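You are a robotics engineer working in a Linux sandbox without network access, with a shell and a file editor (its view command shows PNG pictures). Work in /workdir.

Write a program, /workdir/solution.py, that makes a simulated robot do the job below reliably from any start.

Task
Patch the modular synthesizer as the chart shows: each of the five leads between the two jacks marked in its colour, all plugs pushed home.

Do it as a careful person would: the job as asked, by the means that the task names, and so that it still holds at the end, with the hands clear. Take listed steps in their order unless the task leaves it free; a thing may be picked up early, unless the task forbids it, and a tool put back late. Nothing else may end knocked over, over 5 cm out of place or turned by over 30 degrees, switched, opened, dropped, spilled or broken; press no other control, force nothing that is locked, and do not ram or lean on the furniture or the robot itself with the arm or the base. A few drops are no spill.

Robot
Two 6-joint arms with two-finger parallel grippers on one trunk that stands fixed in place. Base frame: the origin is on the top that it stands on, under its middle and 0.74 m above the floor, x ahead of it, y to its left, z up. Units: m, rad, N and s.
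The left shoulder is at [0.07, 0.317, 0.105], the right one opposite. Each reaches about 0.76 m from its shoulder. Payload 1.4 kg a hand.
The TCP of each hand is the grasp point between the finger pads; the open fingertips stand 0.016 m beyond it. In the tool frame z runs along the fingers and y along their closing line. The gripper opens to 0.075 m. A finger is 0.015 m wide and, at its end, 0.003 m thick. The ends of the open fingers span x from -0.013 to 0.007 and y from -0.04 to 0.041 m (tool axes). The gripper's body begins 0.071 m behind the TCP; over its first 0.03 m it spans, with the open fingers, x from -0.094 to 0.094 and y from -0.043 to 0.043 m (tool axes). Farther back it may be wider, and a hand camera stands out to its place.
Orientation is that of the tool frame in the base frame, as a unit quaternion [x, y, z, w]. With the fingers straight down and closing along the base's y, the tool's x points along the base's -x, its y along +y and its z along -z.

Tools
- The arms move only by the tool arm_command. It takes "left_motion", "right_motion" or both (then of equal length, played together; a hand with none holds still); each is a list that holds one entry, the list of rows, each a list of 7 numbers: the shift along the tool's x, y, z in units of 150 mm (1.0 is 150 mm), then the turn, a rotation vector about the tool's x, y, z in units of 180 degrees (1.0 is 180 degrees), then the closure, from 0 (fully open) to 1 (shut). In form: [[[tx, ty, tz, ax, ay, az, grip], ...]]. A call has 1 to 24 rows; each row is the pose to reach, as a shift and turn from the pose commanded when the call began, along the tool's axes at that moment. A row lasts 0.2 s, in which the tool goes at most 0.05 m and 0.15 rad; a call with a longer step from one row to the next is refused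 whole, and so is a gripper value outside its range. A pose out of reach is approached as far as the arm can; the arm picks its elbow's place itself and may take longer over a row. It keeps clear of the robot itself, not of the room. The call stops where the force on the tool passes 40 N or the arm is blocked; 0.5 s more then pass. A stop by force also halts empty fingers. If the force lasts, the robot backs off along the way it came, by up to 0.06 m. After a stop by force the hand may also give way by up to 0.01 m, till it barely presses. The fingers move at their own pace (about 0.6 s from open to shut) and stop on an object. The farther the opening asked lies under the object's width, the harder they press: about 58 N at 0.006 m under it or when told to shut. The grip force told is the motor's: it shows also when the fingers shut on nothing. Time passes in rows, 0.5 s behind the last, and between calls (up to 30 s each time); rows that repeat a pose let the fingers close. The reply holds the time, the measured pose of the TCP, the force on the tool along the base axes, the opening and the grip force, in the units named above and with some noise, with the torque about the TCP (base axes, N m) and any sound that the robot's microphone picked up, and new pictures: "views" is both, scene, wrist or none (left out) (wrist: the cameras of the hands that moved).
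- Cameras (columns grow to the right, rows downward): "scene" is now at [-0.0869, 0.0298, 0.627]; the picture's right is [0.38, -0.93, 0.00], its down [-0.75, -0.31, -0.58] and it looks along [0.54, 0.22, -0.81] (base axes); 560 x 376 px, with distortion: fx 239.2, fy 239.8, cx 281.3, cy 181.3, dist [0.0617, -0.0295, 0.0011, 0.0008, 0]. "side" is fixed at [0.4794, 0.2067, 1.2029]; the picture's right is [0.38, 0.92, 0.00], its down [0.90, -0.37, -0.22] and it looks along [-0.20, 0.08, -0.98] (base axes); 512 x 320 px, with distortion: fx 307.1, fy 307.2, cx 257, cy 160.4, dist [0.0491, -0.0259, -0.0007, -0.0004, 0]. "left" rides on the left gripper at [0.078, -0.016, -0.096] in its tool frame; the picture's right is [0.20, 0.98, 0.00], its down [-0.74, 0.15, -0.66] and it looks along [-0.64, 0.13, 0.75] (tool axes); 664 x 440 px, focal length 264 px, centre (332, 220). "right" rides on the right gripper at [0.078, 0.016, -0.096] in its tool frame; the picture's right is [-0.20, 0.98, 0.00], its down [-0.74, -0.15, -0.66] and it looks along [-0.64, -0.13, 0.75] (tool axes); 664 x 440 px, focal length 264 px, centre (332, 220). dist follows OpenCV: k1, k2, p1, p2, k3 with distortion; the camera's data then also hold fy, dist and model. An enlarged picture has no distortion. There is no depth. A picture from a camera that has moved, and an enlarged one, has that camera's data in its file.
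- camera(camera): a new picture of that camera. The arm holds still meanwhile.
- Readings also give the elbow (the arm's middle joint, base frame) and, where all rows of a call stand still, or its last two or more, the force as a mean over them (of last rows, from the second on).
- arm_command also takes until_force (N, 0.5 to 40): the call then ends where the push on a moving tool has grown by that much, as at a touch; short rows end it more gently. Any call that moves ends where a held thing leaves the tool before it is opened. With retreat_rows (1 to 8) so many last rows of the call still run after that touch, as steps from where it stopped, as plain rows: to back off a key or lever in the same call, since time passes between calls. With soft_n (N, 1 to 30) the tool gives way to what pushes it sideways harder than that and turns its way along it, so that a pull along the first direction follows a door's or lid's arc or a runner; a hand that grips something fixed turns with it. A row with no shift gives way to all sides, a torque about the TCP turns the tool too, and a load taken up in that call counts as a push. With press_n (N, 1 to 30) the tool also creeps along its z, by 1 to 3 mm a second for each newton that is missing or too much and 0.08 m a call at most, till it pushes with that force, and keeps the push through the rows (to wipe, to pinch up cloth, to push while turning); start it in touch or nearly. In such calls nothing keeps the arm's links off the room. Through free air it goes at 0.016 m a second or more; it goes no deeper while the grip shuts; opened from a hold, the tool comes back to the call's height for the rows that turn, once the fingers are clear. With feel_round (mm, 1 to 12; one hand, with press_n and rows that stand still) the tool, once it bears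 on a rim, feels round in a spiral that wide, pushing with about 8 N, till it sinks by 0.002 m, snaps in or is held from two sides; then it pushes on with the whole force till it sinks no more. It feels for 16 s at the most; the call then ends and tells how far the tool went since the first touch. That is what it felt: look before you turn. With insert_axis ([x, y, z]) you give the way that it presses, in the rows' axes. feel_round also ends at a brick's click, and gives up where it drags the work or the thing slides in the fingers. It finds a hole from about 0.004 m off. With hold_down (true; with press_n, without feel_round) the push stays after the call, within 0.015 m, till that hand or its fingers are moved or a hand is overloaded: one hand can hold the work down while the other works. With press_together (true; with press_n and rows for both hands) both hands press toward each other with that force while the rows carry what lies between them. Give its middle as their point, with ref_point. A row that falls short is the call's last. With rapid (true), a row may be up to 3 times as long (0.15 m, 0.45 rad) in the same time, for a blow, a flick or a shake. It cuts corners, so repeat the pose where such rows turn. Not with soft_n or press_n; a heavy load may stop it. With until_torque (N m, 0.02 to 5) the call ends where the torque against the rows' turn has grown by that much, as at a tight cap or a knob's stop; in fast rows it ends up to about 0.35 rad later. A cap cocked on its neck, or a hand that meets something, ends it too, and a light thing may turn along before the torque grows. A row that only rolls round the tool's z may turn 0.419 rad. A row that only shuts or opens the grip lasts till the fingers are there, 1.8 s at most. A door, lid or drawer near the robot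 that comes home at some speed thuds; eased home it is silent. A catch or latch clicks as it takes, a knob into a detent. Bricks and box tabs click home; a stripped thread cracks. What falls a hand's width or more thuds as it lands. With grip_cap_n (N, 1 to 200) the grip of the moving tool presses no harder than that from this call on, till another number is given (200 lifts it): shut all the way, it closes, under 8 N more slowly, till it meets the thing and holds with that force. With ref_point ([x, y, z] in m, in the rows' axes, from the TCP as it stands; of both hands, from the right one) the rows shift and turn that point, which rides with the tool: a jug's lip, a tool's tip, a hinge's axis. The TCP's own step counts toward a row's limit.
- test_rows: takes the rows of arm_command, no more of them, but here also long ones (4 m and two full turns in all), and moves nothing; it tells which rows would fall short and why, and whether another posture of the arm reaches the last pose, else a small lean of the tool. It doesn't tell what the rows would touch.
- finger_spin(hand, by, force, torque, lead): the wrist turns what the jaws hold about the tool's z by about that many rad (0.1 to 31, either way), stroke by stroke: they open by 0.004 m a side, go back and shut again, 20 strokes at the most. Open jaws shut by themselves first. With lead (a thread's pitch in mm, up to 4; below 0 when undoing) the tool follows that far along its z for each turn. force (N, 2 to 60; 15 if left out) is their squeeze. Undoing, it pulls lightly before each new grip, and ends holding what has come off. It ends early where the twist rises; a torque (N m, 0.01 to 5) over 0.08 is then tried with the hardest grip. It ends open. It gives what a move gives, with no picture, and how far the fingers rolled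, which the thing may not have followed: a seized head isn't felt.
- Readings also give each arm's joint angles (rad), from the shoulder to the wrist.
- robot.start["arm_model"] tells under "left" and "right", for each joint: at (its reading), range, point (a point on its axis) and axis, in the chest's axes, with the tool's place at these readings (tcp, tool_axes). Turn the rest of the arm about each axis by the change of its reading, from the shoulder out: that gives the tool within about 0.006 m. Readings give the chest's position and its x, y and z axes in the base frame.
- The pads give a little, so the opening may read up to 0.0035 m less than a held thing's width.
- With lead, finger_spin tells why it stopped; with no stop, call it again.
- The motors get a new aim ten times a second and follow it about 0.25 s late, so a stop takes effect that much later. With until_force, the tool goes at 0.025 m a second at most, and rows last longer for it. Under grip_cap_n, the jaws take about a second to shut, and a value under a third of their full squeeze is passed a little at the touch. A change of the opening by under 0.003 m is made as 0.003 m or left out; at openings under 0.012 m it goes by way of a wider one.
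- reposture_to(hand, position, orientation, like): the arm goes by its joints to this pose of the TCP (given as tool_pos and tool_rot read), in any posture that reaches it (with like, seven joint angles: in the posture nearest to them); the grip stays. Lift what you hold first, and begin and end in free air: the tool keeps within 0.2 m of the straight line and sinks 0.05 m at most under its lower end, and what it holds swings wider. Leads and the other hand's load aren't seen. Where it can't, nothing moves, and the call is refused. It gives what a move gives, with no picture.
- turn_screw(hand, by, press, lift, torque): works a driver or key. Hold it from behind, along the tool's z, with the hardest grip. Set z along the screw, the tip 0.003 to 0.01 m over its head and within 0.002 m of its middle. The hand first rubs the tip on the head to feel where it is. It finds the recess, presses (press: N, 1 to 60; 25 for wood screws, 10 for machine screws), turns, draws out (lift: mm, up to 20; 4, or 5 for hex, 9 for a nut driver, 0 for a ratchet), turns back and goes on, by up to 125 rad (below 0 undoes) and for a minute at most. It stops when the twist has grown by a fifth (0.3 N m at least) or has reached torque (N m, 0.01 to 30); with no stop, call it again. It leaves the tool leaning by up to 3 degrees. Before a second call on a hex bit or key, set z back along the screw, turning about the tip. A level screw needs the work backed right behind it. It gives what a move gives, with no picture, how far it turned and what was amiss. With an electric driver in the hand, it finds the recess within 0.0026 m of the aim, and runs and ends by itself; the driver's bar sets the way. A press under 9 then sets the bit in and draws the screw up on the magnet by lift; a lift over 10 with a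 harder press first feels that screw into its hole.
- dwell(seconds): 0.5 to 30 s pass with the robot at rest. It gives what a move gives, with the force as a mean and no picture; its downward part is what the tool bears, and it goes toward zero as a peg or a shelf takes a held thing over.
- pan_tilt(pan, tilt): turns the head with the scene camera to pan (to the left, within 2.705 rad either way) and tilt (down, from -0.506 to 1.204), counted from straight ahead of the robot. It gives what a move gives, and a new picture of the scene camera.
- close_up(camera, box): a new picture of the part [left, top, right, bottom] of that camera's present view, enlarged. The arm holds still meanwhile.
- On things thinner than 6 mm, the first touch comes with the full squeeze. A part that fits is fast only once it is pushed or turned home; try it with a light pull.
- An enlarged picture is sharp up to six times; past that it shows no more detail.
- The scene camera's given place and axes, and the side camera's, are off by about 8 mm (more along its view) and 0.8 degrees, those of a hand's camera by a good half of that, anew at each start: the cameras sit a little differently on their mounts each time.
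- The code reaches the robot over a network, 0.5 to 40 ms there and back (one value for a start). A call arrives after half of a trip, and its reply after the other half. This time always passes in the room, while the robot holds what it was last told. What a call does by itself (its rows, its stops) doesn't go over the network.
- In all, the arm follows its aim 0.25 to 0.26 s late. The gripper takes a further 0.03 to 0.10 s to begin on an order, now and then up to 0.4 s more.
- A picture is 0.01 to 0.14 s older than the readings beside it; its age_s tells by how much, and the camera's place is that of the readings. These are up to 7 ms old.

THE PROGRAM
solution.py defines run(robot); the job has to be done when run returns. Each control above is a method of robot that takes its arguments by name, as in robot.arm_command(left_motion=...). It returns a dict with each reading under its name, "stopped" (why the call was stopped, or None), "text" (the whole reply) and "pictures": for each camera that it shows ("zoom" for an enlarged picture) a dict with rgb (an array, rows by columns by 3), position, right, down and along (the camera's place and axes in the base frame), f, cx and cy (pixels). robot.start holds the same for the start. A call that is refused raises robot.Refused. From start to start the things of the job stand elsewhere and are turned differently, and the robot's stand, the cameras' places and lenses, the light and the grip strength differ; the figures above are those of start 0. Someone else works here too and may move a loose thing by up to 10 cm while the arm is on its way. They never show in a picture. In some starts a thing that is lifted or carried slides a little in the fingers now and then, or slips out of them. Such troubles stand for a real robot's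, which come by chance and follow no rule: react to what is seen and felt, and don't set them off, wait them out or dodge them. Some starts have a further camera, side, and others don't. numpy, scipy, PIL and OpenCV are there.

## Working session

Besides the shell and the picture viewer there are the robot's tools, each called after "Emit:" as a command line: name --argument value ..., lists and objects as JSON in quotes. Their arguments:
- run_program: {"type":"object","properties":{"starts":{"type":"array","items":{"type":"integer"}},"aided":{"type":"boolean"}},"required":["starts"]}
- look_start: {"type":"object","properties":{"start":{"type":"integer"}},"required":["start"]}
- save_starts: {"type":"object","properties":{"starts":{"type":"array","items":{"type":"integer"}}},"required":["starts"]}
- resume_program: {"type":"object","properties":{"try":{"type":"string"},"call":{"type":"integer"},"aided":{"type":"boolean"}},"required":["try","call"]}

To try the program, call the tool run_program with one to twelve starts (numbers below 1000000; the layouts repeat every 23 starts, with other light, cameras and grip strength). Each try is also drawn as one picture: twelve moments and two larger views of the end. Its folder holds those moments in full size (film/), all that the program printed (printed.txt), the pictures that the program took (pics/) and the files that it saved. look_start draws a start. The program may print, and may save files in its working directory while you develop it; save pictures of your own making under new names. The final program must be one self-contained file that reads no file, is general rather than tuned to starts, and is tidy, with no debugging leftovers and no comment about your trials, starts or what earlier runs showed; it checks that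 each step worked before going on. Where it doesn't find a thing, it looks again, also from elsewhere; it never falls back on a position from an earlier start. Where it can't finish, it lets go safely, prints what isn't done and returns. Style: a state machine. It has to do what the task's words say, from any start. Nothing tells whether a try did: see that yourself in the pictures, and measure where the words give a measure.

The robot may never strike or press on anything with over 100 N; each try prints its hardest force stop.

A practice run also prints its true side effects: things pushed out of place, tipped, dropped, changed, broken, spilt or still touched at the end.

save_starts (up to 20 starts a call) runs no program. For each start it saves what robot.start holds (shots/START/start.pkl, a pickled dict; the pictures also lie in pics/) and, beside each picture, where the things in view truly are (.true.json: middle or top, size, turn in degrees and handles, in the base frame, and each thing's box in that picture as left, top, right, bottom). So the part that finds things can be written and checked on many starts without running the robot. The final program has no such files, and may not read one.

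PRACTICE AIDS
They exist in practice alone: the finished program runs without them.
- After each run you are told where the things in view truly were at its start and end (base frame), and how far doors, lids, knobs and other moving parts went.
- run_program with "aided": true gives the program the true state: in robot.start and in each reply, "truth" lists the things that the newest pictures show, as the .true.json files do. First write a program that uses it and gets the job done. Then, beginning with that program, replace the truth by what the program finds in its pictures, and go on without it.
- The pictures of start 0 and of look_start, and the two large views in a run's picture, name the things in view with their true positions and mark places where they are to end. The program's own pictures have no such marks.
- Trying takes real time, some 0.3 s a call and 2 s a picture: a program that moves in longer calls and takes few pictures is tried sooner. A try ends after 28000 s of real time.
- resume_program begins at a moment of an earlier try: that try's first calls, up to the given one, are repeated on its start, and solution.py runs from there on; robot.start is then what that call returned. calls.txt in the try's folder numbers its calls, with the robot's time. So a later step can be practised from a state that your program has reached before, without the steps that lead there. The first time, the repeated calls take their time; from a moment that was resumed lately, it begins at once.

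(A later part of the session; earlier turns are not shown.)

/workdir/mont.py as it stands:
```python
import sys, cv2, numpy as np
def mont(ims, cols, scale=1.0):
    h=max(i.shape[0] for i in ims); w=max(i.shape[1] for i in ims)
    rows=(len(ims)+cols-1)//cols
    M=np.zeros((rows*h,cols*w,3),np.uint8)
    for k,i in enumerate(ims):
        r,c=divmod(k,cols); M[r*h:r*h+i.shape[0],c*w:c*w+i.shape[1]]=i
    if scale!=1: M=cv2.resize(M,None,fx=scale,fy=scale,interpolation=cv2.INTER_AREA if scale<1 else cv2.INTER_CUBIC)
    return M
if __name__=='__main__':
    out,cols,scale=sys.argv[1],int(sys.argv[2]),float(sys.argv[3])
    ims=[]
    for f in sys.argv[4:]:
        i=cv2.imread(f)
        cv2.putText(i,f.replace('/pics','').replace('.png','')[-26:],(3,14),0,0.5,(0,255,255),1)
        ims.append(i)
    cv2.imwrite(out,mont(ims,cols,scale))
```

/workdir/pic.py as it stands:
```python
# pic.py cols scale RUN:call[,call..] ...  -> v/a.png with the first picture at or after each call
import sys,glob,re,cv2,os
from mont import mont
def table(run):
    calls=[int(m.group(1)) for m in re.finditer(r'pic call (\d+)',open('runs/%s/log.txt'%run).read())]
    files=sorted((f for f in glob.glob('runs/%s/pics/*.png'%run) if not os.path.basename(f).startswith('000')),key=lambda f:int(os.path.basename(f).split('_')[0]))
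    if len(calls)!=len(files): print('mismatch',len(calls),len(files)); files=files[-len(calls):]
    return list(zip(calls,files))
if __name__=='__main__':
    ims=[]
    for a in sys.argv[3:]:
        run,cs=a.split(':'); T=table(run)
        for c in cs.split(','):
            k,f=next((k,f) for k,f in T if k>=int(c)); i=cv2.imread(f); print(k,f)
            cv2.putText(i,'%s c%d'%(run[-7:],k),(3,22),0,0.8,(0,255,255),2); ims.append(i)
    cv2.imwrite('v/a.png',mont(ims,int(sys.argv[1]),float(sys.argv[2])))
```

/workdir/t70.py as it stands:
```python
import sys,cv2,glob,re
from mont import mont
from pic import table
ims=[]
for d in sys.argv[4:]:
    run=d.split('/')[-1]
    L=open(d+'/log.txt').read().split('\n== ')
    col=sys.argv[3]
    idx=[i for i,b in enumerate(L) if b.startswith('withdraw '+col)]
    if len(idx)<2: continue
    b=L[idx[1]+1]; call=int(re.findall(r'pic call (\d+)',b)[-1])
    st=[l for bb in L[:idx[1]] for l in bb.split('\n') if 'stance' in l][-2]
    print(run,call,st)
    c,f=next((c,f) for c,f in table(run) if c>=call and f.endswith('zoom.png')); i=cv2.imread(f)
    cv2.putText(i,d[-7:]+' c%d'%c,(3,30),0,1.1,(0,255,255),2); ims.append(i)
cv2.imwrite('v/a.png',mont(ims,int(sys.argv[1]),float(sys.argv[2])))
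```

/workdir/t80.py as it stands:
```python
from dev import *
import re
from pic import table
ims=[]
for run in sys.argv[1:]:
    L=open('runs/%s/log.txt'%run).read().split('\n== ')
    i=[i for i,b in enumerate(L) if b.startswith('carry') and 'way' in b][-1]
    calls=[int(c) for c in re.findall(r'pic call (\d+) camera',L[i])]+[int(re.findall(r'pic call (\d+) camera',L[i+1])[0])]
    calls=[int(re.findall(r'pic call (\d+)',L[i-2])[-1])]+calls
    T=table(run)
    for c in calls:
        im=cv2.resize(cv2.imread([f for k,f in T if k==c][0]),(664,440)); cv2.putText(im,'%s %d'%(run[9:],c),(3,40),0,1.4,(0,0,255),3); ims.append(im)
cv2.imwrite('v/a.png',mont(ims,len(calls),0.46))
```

Emit:
run_program --starts '[94,109,115,116,130,137,124,126]'

```text
start 94: the program ran to its end; ended at 202 s after 182 calls; force stops 0; side effects: none; picture: runs/059_start94/film.png
truly, at the start (base frame, m): red patch lead middle [0.288, 0.696, 0.003]; red patch plug middle [0.3, 0.571, 0.007], turned 178.0 degrees; red patch plug middle [0.26, 0.574, 0.007], turned 178.0 degrees; yellow patch lead middle [0.201, -0.286, 0.003]; yellow patch plug middle [0.252, -0.172, 0.007], turned -31.0 degrees; yellow patch plug middle [0.286, -0.194, 0.007], turned -32.0 degrees; green patch lead middle [0.481, 0.741, 0.003]; green patch plug middle [0.455, 0.617, 0.007], turned 152.0 degrees; green patch plug middle [0.421, 0.637, 0.007], turned 151.0 degrees; blue patch lead middle [0.34, -0.217, 0.003]; blue patch plug middle [0.324, -0.094, 0.007], turned 0.0 degrees; blue patch plug middle [0.364, -0.095, 0.007], turned 0.0 degrees; purple patch lead middle [0.469, -0.289, 0.003]; purple patch plug middle [0.416, -0.175, 0.007], turned 18.0 degrees; purple patch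 plug middle [0.455, -0.165, 0.007], turned 17.0 degrees; modular synthesizer middle [0.239, 0.204, 0.04], turned -91.0 degrees
truly, at the end (base frame, m): red patch lead middle [0.288, 0.696, 0.003]; red patch plug middle [0.3, 0.571, 0.007], turned 178.0 degrees; red patch plug middle [0.26, 0.574, 0.007], turned 178.0 degrees; yellow patch lead middle [0.162, 0.252, 0.112]; yellow patch plug middle [0.213, 0.205, 0.074], turned -115.0 degrees; yellow patch plug middle [0.17, 0.267, 0.074], turned 108.0 degrees; green patch lead middle [0.481, 0.741, 0.003]; green patch plug middle [0.455, 0.617, 0.007], turned 152.0 degrees; green patch plug middle [0.421, 0.637, 0.007], turned 151.0 degrees; blue patch lead middle [0.34, -0.217, 0.003]; blue patch plug middle [0.324, -0.094, 0.007], turned -1.0 degrees; blue patch plug middle [0.364, -0.095, 0.007], turned 0.0 degrees; purple patch lead middle [0.469, -0.289, 0.003]; purple patch plug middle [0.416, -0.175, 0.007], turned 18.0 degrees; purple patch plug middle [0.455, -0.165, 0.007], turned 17.0 degrees; modular synthesizer middle [0.239, 0.204, 0.04], turned -91.0 degrees
seated 2 home 2 hitches 0

start 109: the program ran to its end; ended at 198 s after 181 calls; force stops 0; side effects: none; picture: runs/059_start109/film.png
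truly, at the start (base frame, m): red patch lead middle [0.308, 0.838, 0.004]; red patch plug middle [0.286, 0.714, 0.007], turned -13.0 degrees; red patch plug middle [0.248, 0.729, 0.007], turned -19.0 degrees; yellow patch lead middle [0.283, -0.188, 0.003]; yellow patch plug middle [0.238, -0.071, 0.007], turned 14.0 degrees; yellow patch plug middle [0.277, -0.063, 0.007], turned 13.0 degrees; green patch lead middle [0.375, 0.83, 0.01]; green patch plug middle [0.428, 0.722, 0.007], turned -150.0 degrees; green patch plug middle [0.386, 0.706, 0.007], turned -178.0 degrees; blue patch lead middle [0.413, -0.103, 0.003]; blue patch plug middle [0.377, 0.005, 0.007], turned 27.0 degrees; blue patch plug middle [0.413, 0.023, 0.007], turned 27.0 degrees; purple patch lead middle [0.486, -0.211, 0.003]; purple patch plug middle [0.429, -0.1, 0.007], turned 107.0 degrees; purple patch plug middle [0.467, -0.087, 0.007], turned 20.0 degrees; modular synthesizer middle [0.233, 0.325, 0.04], turned -95.0 degrees
truly, at the end (base frame, m): red patch lead middle [0.308, 0.838, 0.004]; red patch plug middle [0.286, 0.714, 0.007], turned -13.0 degrees; red patch plug middle [0.248, 0.729, 0.007], turned -19.0 degrees; yellow patch lead middle [0.167, 0.405, 0.116]; yellow patch plug middle [0.208, 0.327, 0.074], turned -55.0 degrees; yellow patch plug middle [0.169, 0.393, 0.074], turned -89.0 degrees; green patch lead middle [0.375, 0.83, 0.01]; green patch plug middle [0.428, 0.722, 0.007], turned -150.0 degrees; green patch plug middle [0.386, 0.706, 0.007], turned -178.0 degrees; blue patch lead middle [0.413, -0.103, 0.003]; blue patch plug middle [0.378, 0.005, 0.007], turned 26.0 degrees; blue patch plug middle [0.413, 0.023, 0.007], turned 27.0 degrees; purple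 patch lead middle [0.486, -0.211, 0.003]; purple patch plug middle [0.429, -0.1, 0.007], turned 107.0 degrees; purple patch plug middle [0.467, -0.087, 0.007], turned 20.0 degrees; modular synthesizer middle [0.233, 0.325, 0.04], turned -95.0 degrees
seated 2 home 2 hitches 0

start 115: the program ran to its end; ended at 193 s after 180 calls; force stops 0; side effects: none; picture: runs/059_start115/film.png
truly, at the start (base frame, m): red patch lead middle [0.25, 0.752, 0.003]; red patch plug middle [0.289, 0.633, 0.007], turned -169.0 degrees; red patch plug middle [0.249, 0.627, 0.007], turned -169.0 degrees; yellow patch lead middle [0.272, -0.258, 0.003]; yellow patch plug middle [0.257, -0.134, 0.007], turned 0.0 degrees; yellow patch plug middle [0.297, -0.136, 0.007], turned -1.0 degrees; green patch lead middle [0.371, 0.716, 0.003]; green patch plug middle [0.412, 0.597, 0.007], turned -168.0 degrees; green patch plug middle [0.373, 0.591, 0.007], turned -168.0 degrees; blue patch lead middle [0.383, -0.141, 0.003]; blue patch plug middle [0.339, -0.024, 0.007], turned 14.0 degrees; blue patch plug middle [0.378, -0.016, 0.007], turned 15.0 degrees; purple patch lead middle [0.5, -0.245, 0.003]; purple patch plug middle [0.421, -0.148, 0.007], turned -152.0 degrees; purple patch plug middle [0.455, -0.129, 0.007], turned 29.0 degrees; modular synthesizer middle [0.23, 0.317, 0.04], turned -92.0 degrees
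truly, at the end (base frame, m): red patch lead middle [0.25, 0.752, 0.003]; red patch plug middle [0.289, 0.633, 0.007], turned -169.0 degrees; red patch plug middle [0.249, 0.627, 0.007], turned -169.0 degrees; yellow patch lead middle [0.16, 0.392, 0.117]; yellow patch plug middle [0.204, 0.318, 0.074], turned -52.0 degrees; yellow patch plug middle [0.162, 0.381, 0.074], turned -87.0 degrees; green patch lead middle [0.371, 0.716, 0.003]; green patch plug middle [0.412, 0.597, 0.007], turned -168.0 degrees; green patch plug middle [0.373, 0.591, 0.007], turned -168.0 degrees; blue patch lead middle [0.383, -0.141, 0.003]; blue patch plug middle [0.339, -0.024, 0.007], turned 12.0 degrees; blue patch plug middle [0.378, -0.016, 0.007], turned 12.0 degrees; purple patch lead middle [0.5, -0.245, 0.003]; purple patch plug middle [0.421, -0.148, 0.007], turned -152.0 degrees; purple patch plug middle [0.455, -0.129, 0.007], turned 29.0 degrees; modular synthesizer middle [0.23, 0.317, 0.04], turned -92.0 degrees
seated 2 home 2 hitches 0

start 116: the program ran to its end; ended at 193 s after 182 calls; force stops 0; side effects: none; picture: runs/059_start116/film.png
truly, at the start (base frame, m): red patch lead middle [0.346, 0.647, 0.003]; red patch plug middle [0.417, 0.544, 0.007], turned -153.0 degrees; red patch plug middle [0.381, 0.527, 0.007], turned -153.0 degrees; yellow patch lead middle [0.288, -0.19, 0.003]; yellow patch plug middle [0.27, -0.066, 0.007], turned 1.0 degrees; yellow patch plug middle [0.31, -0.067, 0.007], turned 1.0 degrees; green patch lead middle [0.438, 0.762, 0.003]; green patch plug middle [0.441, 0.637, 0.007], turned 174.0 degrees; green patch plug middle [0.401, 0.643, 0.007], turned 174.0 degrees; blue patch lead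 middle [0.391, -0.151, 0.003]; blue patch plug middle [0.419, -0.029, 0.007], turned -20.0 degrees; blue patch plug middle [0.456, -0.044, 0.007], turned -20.0 degrees; purple patch lead middle [0.504, -0.278, 0.002]; purple patch plug middle [0.425, -0.182, 0.007], turned -170.0 degrees; purple patch plug middle [0.459, -0.162, 0.007], turned 29.0 degrees; modular synthesizer middle [0.24, 0.276, 0.04], turned -95.0 degrees
truly, at the end (base frame, m): red patch lead middle [0.346, 0.647, 0.003]; red patch plug middle [0.417, 0.544, 0.007], turned -153.0 degrees; red patch plug middle [0.381, 0.527, 0.007], turned -153.0 degrees; yellow patch lead middle [0.174, 0.359, 0.118]; yellow patch plug middle [0.214, 0.279, 0.074], turned -84.0 degrees; yellow patch plug middle [0.176, 0.344, 0.074], turned -103.0 degrees; green patch lead middle [0.438, 0.762, 0.003]; green patch plug middle [0.441, 0.637, 0.007], turned 174.0 degrees; green patch plug middle [0.401, 0.643, 0.007], turned 174.0 degrees; blue patch lead middle [0.391, -0.151, 0.003]; blue patch plug middle [0.419, -0.029, 0.007], turned -20.0 degrees; blue patch plug middle [0.456, -0.044, 0.007], turned -20.0 degrees; purple patch lead middle [0.504, -0.278, 0.002]; purple patch plug middle [0.425, -0.182, 0.007], turned -170.0 degrees; purple patch plug middle [0.459, -0.162, 0.007], turned 29.0 degrees; modular synthesizer middle [0.24, 0.276, 0.04], turned -95.0 degrees
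seated 2 home 2 hitches 0

start 130: the program crashed; ended at 312 s after 301 calls; force stops 0; side effects: ms yellow lead a is still touched; ms yellow lead is still touched; picture: runs/059_start130/film.png
truly, at the start (base frame, m): red patch lead middle [0.327, 0.78, 0.003]; red patch plug middle [0.263, 0.672, 0.007], turned 142.0 degrees; red patch plug middle [0.232, 0.697, 0.007], turned 143.0 degrees; yellow patch lead middle [0.363, -0.154, 0.003]; yellow patch plug middle [0.356, -0.043, 0.007], turned 14.0 degrees; yellow patch plug middle [0.395, -0.033, 0.007], turned 16.0 degrees; green patch lead middle [0.377, 0.638, 0.003]; green patch plug middle [0.46, 0.544, 0.007], turned -146.0 degrees; green patch plug middle [0.426, 0.523, 0.007], turned -146.0 degrees; blue patch lead middle [0.227, -0.183, 0.003]; blue patch plug middle [0.255, -0.062, 0.007], turned -20.0 degrees; blue patch plug middle [0.292, -0.077, 0.007], turned -20.0 degrees; purple patch lead middle [0.37, -0.249, 0.003]; purple patch plug middle [0.417, -0.133, 0.007], turned -29.0 degrees; purple patch plug middle [0.451, -0.153, 0.007], turned -29.0 degrees; modular synthesizer middle [0.251, 0.273, 0.04], turned -89.0 degrees
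truly, at the end (base frame, m): red patch lead middle [0.327, 0.78, 0.003]; red patch plug middle [0.263, 0.672, 0.007], turned 142.0 degrees; red patch plug middle [0.232, 0.697, 0.007], turned 143.0 degrees; yellow patch lead middle [0.191, 0.352, 0.15]; yellow patch plug middle [0.18, 0.335, 0.086], turned 106.0 degrees; yellow patch plug middle [0.225, 0.273, 0.074], turned -37.0 degrees; green patch lead middle [0.377, 0.638, 0.003]; green patch plug middle [0.46, 0.544, 0.007], turned -146.0 degrees; green patch plug middle [0.426, 0.523, 0.007], turned -146.0 degrees; blue patch lead middle [0.222, -0.178, 0.003]; blue patch plug middle [0.256, -0.063, 0.007], turned -27.0 degrees; blue patch plug middle [0.271, -0.063, 0.007], turned -17.0 degrees; purple patch lead middle [0.37, -0.249, 0.003]; purple patch plug middle [0.417, -0.133, 0.007], turned -31.0 degrees; purple patch plug middle [0.451, -0.153, 0.007], turned -29.0 degrees; modular synthesizer middle [0.251, 0.273, 0.04], turned -89.0 degrees
Traceback (most recent call last):
  File "solution.py", line 2643, in run
    job=Job(Spy(robot)); drive(job,job.survey,hook=peek,until=lambda j,n: len(j.home)>=2 and n=='lift_clear' or sum(j.hitches.values())>=4,calls=300)
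                         ~~~~~^^^^^^^^^^^^^^^^^^^^^^^^^^^^^^^^^^^^^^^^^^^^^^^^^^^^^^^^^^^^^^^^^^^^^^^^^^^^^^^^^^^^^^^^^^^^^^^^^^^^^^^^^^^^^^^^^^^^^^^
  File "solution.py", line 2588, in drive
    try: state=state()
               ~~~~~^^
  File "solution.py", line 2260, in enter
    if self.has_entered():
       ~~~~~~~~~~~~~~~~^^
  File "solution.py", line 1945, in has_entered
    self.measure_panel()
    ~~~~~~~~~~~~~~~~~~^^
  File "solution.py", line 1921, in measure_panel
    view, jacks, plugs = self.left.look(), self.room.free_jacks(), self.home_plugs()
                         ~~~~~~~~~~~~~~^^
  File "solution.py", line 987, in look
    view = View(self.robot.camera(camera=self.side)["pictures"][self.side])
                ~~~~~~~~~~~~~~~~~^^^^^^^^^^^^^^^^^^
  File "solution.py", line 2536, in f
    if _N[0]>_LIMIT[0]: raise SystemError('call budget')
                        ^^^^^^^^^^^^^^^^^^^^^^^^^^^^^^^^
SystemError: call budget

start 137: the program ran to its end; ended at 183 s after 173 calls; force stops 0; side effects: none; picture: runs/059_start137/film.png
truly, at the start (base frame, m): red patch lead middle [0.234, 0.796, 0.003]; red patch plug middle [0.294, 0.685, 0.007], turned -159.0 degrees; red patch plug middle [0.256, 0.672, 0.007], turned -159.0 degrees; yellow patch lead middle [0.301, -0.231, 0.003]; yellow patch plug middle [0.248, -0.117, 0.007], turned 17.0 degrees; yellow patch plug middle [0.287, -0.107, 0.007], turned 17.0 degrees; green patch lead middle [0.372, 0.692, 0.003]; green patch plug middle [0.36, 0.568, 0.007], turned 167.0 degrees; green patch plug middle [0.321, 0.578, 0.007], turned 167.0 degrees; blue patch lead middle [0.374, -0.292, 0.003]; blue patch plug middle [0.333, -0.174, 0.007], turned 12.0 degrees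; blue patch plug middle [0.373, -0.168, 0.007], turned 12.0 degrees; purple patch lead middle [0.412, -0.148, 0.003]; purple patch plug middle [0.38, -0.028, 0.007], turned 8.0 degrees; purple patch plug middle [0.419, -0.024, 0.007], turned 7.0 degrees; modular synthesizer middle [0.247, 0.206, 0.04], turned -91.0 degrees
truly, at the end (base frame, m): red patch lead middle [0.234, 0.796, 0.003]; red patch plug middle [0.294, 0.685, 0.007], turned -159.0 degrees; red patch plug middle [0.256, 0.672, 0.007], turned -159.0 degrees; yellow patch lead middle [0.181, 0.283, 0.114]; yellow patch plug middle [0.221, 0.207, 0.074], turned -81.0 degrees; yellow patch plug middle [0.178, 0.27, 0.074], turned -159.0 degrees; green patch lead middle [0.372, 0.692, 0.003]; green patch plug middle [0.36, 0.568, 0.007], turned 167.0 degrees; green patch plug middle [0.321, 0.578, 0.007], turned 167.0 degrees; blue patch lead middle [0.374, -0.292, 0.003]; blue patch plug middle [0.333, -0.174, 0.007], turned 12.0 degrees; blue patch plug middle [0.373, -0.168, 0.007], turned 12.0 degrees; purple patch lead middle [0.412, -0.148, 0.003]; purple patch plug middle [0.379, -0.028, 0.007], turned 6.0 degrees; purple patch plug middle [0.419, -0.024, 0.007], turned 7.0 degrees; modular synthesizer middle [0.247, 0.206, 0.04], turned -91.0 degrees
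seated 2 home 2 hitches 0

start 124: the program ran to its end; ended at 230 s after 204 calls; force stops 0; side effects: none; picture: runs/059_start124/film.png
truly, at the start (base frame, m): red patch lead middle [0.242, 0.728, 0.003]; red patch plug middle [0.285, 0.611, 0.007], turned -167.0 degrees; red patch plug middle [0.246, 0.603, 0.007], turned -167.0 degrees; yellow patch lead middle [0.3, -0.201, 0.003]; yellow patch plug middle [0.267, -0.08, 0.007], turned 8.0 degrees; yellow patch plug middle [0.307, -0.076, 0.007], turned 8.0 degrees; green patch lead middle [0.416, 0.731, 0.003]; green patch plug middle [0.379, 0.611, 0.007], turned 155.0 degrees; green patch plug middle [0.343, 0.629, 0.007], turned 156.0 degrees; blue patch lead middle [0.364, -0.245, 0.003]; blue patch plug middle [0.346, -0.122, 0.007], turned 1.0 degrees; blue patch plug middle [0.386, -0.122, 0.007], turned 1.0 degrees; purple patch lead middle [0.425, -0.289, 0.003]; purple patch plug middle [0.432, -0.164, 0.007], turned -10.0 degrees; purple patch plug middle [0.471, -0.173, 0.007], turned -11.0 degrees; modular synthesizer middle [0.236, 0.28, 0.04], turned -86.0 degrees
truly, at the end (base frame, m): red patch lead middle [0.242, 0.728, 0.003]; red patch plug middle [0.285, 0.611, 0.007], turned -167.0 degrees; red patch plug middle [0.246, 0.603, 0.007], turned -167.0 degrees; yellow patch lead middle [0.159, 0.352, 0.116]; yellow patch plug middle [0.21, 0.279, 0.074], turned -79.0 degrees; yellow patch plug middle [0.162, 0.338, 0.074], turned -102.0 degrees; green patch lead middle [0.416, 0.731, 0.003]; green patch plug middle [0.379, 0.611, 0.007], turned 155.0 degrees; green patch plug middle [0.343, 0.629, 0.007], turned 156.0 degrees; blue patch lead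 middle [0.364, -0.245, 0.003]; blue patch plug middle [0.346, -0.122, 0.007], turned 1.0 degrees; blue patch plug middle [0.386, -0.122, 0.007], turned 1.0 degrees; purple patch lead middle [0.425, -0.289, 0.003]; purple patch plug middle [0.432, -0.164, 0.007], turned -10.0 degrees; purple patch plug middle [0.471, -0.173, 0.007], turned -11.0 degrees; modular synthesizer middle [0.236, 0.28, 0.04], turned -86.0 degrees
seated 2 home 2 hitches 0

start 126: the program ran to its end; ended at 348 s after 301 calls; force stops 0; side effects: none; picture: runs/059_start126/film.png
truly, at the start (base frame, m): red patch lead middle [0.306, 0.738, 0.003]; red patch plug middle [0.274, 0.617, 0.007], turned 158.0 degrees; red patch plug middle [0.237, 0.633, 0.007], turned 158.0 degrees; yellow patch lead middle [0.201, -0.226, 0.003]; yellow patch plug middle [0.249, -0.111, 0.007], turned -30.0 degrees; yellow patch plug middle [0.283, -0.132, 0.007], turned -30.0 degrees; green patch lead middle [0.381, 0.671, 0.003]; green patch plug middle [0.458, 0.573, 0.007], turned -149.0 degrees; green patch plug middle [0.423, 0.554, 0.007], turned -149.0 degrees; blue patch lead middle [0.365, -0.149, 0.003]; blue patch plug middle [0.397, -0.028, 0.007], turned -22.0 degrees; blue patch plug middle [0.434, -0.044, 0.007], turned -22.0 degrees; purple patch lead middle [0.412, -0.298, 0.003]; purple patch plug middle [0.419, -0.174, 0.007], turned -11.0 degrees; purple patch plug middle [0.458, -0.182, 0.007], turned -11.0 degrees; modular synthesizer middle [0.237, 0.276, 0.04], turned -84.0 degrees
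truly, at the end (base frame, m): red patch lead middle [0.306, 0.738, 0.003]; red patch plug middle [0.274, 0.617, 0.007], turned 158.0 degrees; red patch plug middle [0.237, 0.633, 0.007], turned 158.0 degrees; yellow patch lead middle [0.157, 0.349, 0.135]; yellow patch plug middle [0.211, 0.274, 0.074], turned -85.0 degrees; yellow patch plug middle [0.161, 0.331, 0.074], turned -168.0 degrees; green patch lead middle [0.381, 0.671, 0.003]; green patch plug middle [0.458, 0.573, 0.007], turned -149.0 degrees; green patch plug middle [0.423, 0.554, 0.007], turned -149.0 degrees; blue patch lead middle [0.367, -0.149, 0.003]; blue patch plug middle [0.402, -0.029, 0.007], turned -22.0 degrees; blue patch plug middle [0.434, -0.044, 0.007], turned -24.0 degrees; purple patch lead middle [0.412, -0.298, 0.003]; purple patch plug middle [0.419, -0.174, 0.007], turned -11.0 degrees; purple patch plug middle [0.458, -0.182, 0.007], turned -11.0 degrees; modular synthesizer middle [0.237, 0.276, 0.04], turned -84.0 degrees
seated 2 home 2 hitches 2
```

```bash
cd /workdir; python3 t70.py 4 0.7 yellow runs/059_* >/dev/null; cp v/a.png v/b.png; python3 t80.py 059_start115 059_start116 059_start124 059_start137
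```

```text
(no output)
```

View /workdir/v/b.png

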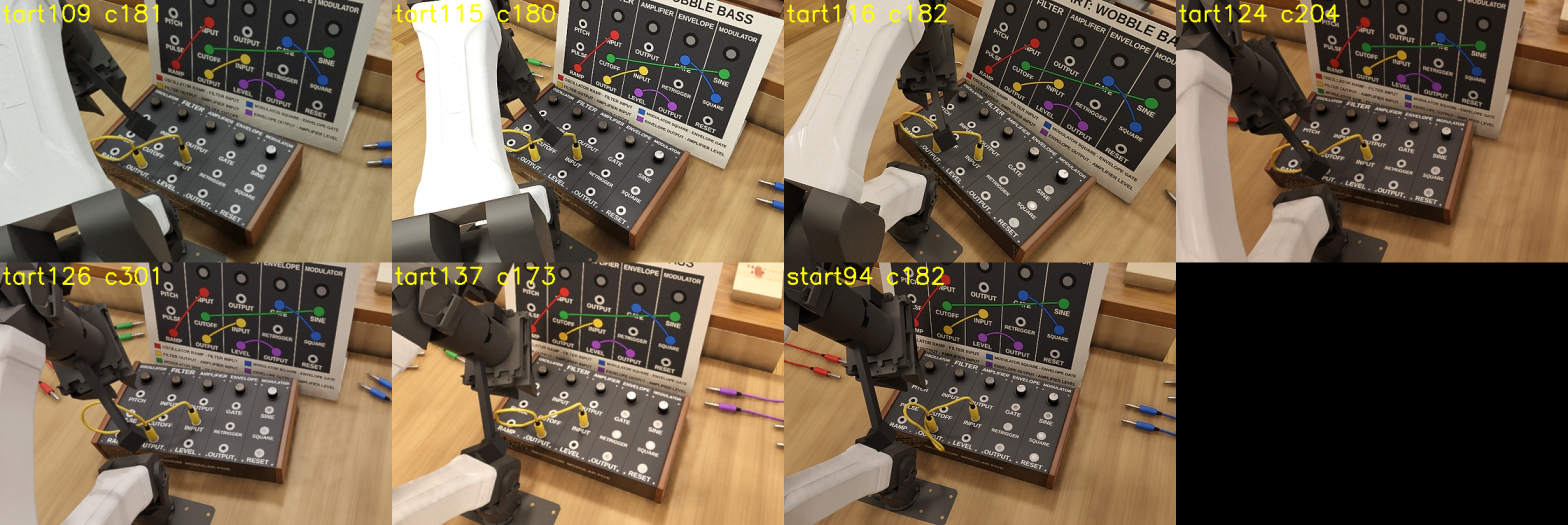

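View /workdir/v/a.png

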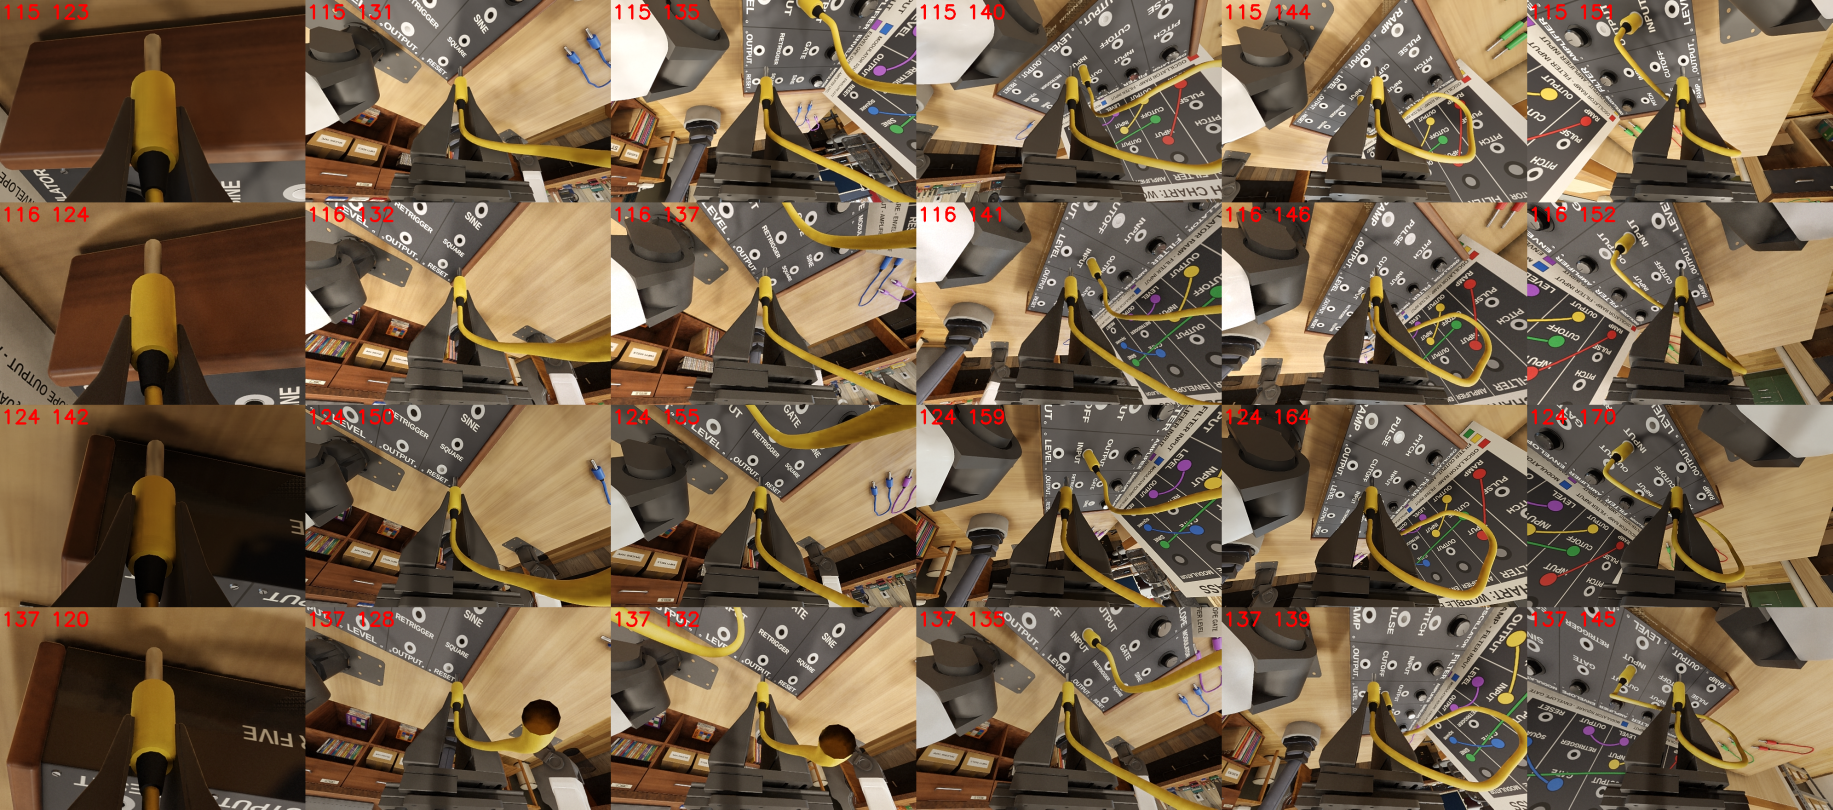

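```bash
cd /workdir; for s in 126 130; do echo $s; grep -E "^== |HITCH" runs/059_start$s/log.txt | awk '{printf "%s%s ", ($1=="HITCH"?"!"$0:$2), ($1=="HITCH"?"":":"$5)}'; echo; done
```

```text
126
survey:0 choose_lead:4 search:4 approach:5 close_in:15 take:19 choose_jack:23 turn_plug:24 turn_plug:49 carry:49 take_aim:55 align:57 enter:61 check:65 regrip:67 press:71 check:78 withdraw:80 lift_clear:80 choose_lead:82 search:82 approach:83 close_in:87 take:91 choose_jack:96 turn_plug:97 turn_plug:122 carry:122 !HITCH SNAG recover:141 !HITCH SNAG recover:145 lift_clear:147 choose_lead:149 inspect:149 choose_lead:156 search:156 fetch:175 haul:193 lift_clear:205 choose_lead:206 search:206 approach:207 close_in:210 take:214 choose_jack:218 turn_plug:219 turn_plug:241 carry:241 take_aim:266 align:268 enter:276 check:280 regrip:282 press:286 check:292 withdraw:294 lift_clear:294 
130
survey:0 choose_lead:4 search:4 approach:5 close_in:14 take:18 choose_jack:22 turn_plug:23 turn_plug:47 lay_down:47 approach:55 close_in:58 take:62 approach:67 close_in:69 take:73 approach:78 close_in:80 take:84 choose_jack:89 turn_plug:90 turn_plug:114 carry:114 take_aim:121 align:123 enter:127 check:131 regrip:133 check:137 regrip:139 !HITCH the plug has left the jack recover:143 lift_clear:144 choose_lead:146 inspect:146 choose_lead:151 search:151 approach:156 close_in:159 take:163 choose_jack:168 turn_plug:169 turn_plug:191 carry:191 take_aim:200 align:202 enter:210 check:214 regrip:216 press:220 check:226 withdraw:228 lift_clear:228 choose_lead:230 search:230 approach:231 close_in:236 take:240 choose_jack:244 turn_plug:245 turn_plug:266 carry:266 take_aim:290 align:292 enter:298 
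```

```bash
cd /workdir && ls && cat exp/car3.py && wc -l src/*.py && cat build.sh
```

```text
__pycache__
build.sh
dbg.py
dev.py
e1.py
e2.py
e3.py
ed.py
exp
kin.py
lg.sh
lib0.py
mont.py
pic.py
pics
piv.py
prs.py
res.sh
resm.sh
runs
s2.sh
seg.sh
shots
solution.py
src
src_021
src_027
src_030
src_032
src_033
src_034
src_038
src_045
src_048
src_053
src_old
st.sh
start0
t1.py
t10.py
t11.py
t12.py
t13.py
t14.py
t15.py
t16.py
t17.py
t18.py
t19.py
t2.py
t20.py
t21.py
t22.py
t23.py
t24.py
t25.py
t26.py
t27.py
t28.py
t29.py
t3.py
t30.py
t31.py
t32.py
t33.py
t34.py
t35.py
t36.py
t37.py
t38.py
t39.py
t4.py
t40.py
t41.py
t42.py
t43.py
t44.py
t45.py
t46.py
t47.py
t48.py
t49.py
t5.py
t50.py
t51.py
t52.py
t53.py
t54.py
t55.py
t56.py
t57.py
t58.py
t59.py
t6.py
t60.py
t61.py
t62.py
t63.py
t64.py
t65.py
t66.py
t67.py
t68.py
t69.py
t7.py
t70.py
t71.py
t72.py
t73.py
t74.py
t75.py
t76.py
t77.py
t78.py
t79.py
t8.py
t80.py
t81.py
t82.py
t83.py
t84.py
t85.py
t86.py
t87.py
t9.py
tl.sh
tv.py
util.py
v
yc.pkl
def low_way(self):
    arm, room, kin = self.left, self.room, self.left.kin
    cs=[]
    for jack,h in (((4.2,1.6),0.035),((3,2.1),0.03),((2,2.15),0.03),((0.8,2),0.03)):
        for f in np.arange(75,211,9):
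            p=kin.eased(upright_pose(room.panel,self.held,hand_rot(kin.outward(room.jack_point(jack))+np.radians(f)),jack,h),0.03)
            want=room.jack_point(jack,h)
            if p and np.linalg.norm(p.out(self.held.tip)-want)<0.016 and room.clearance(arm,p,0.014,self.held)>0.006: break
        cs.append(p)
    return cs
def carry(self):
    arm, room, kin = self.left, self.room, self.left.kin
    self.panel, height = room.panel, 0.06 if room.seated else 0.035
    if self.cord.fixed and not self.tries["meet the jack"]:
        cs=low_way(self)
        self.travel(arm,cs[0]); arm.look(); self.head.look(room.panel.out([0.0,0,0.06]),0.24)
        for c in cs[1:]:
            self.proceed(arm,kin.sweep([arm.aim,c])); log('      way','w%d'%np.degrees(self.cord.winding)); arm.look()
        self.proceed(arm,kin.sweep([arm.aim,kin.eased(upright_pose(room.panel, self.held, self.stance, self.jack, 0.03), 0.03)]))
        log('      way','w%d'%np.degrees(self.cord.winding))
    else:
        self.travel(arm, arm.kin.eased(upright_pose(room.panel, self.held, self.stance, self.jack, height), 0.03))
    arm.go(entry_pose(arm, room.panel, self.held, self.stance, self.jack, 0.02)[0], step=0.015)
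    return self.take_aim
Job.carry=carry
def run(robot):
    job=Job(Spy(robot)); drive(job,job.survey,hook=peek,until=lambda j,n: len(j.home)>=2 and n=='lift_clear' or sum(j.hitches.values())>=4,calls=300)
   131 src/a_geom.py
    63 src/b_panel.py
   415 src/c_plug.py
   113 src/cc_find.py
    41 src/d_chart.py
   252 src/e_arm.py
   225 src/f_room.py
    74 src/ff_cord.py
   390 src/g_plan.py
   813 src/h_job.py
  2517 total
#!/bin/bash
# build.sh [exp]  -> solution.py
cd /workdir
if [ -n "$1" ]; then cat src/*.py dbg.py exp/$1.py > solution.py; else cat src/*.py > solution.py; fi
python3 -m py_compile solution.py
```

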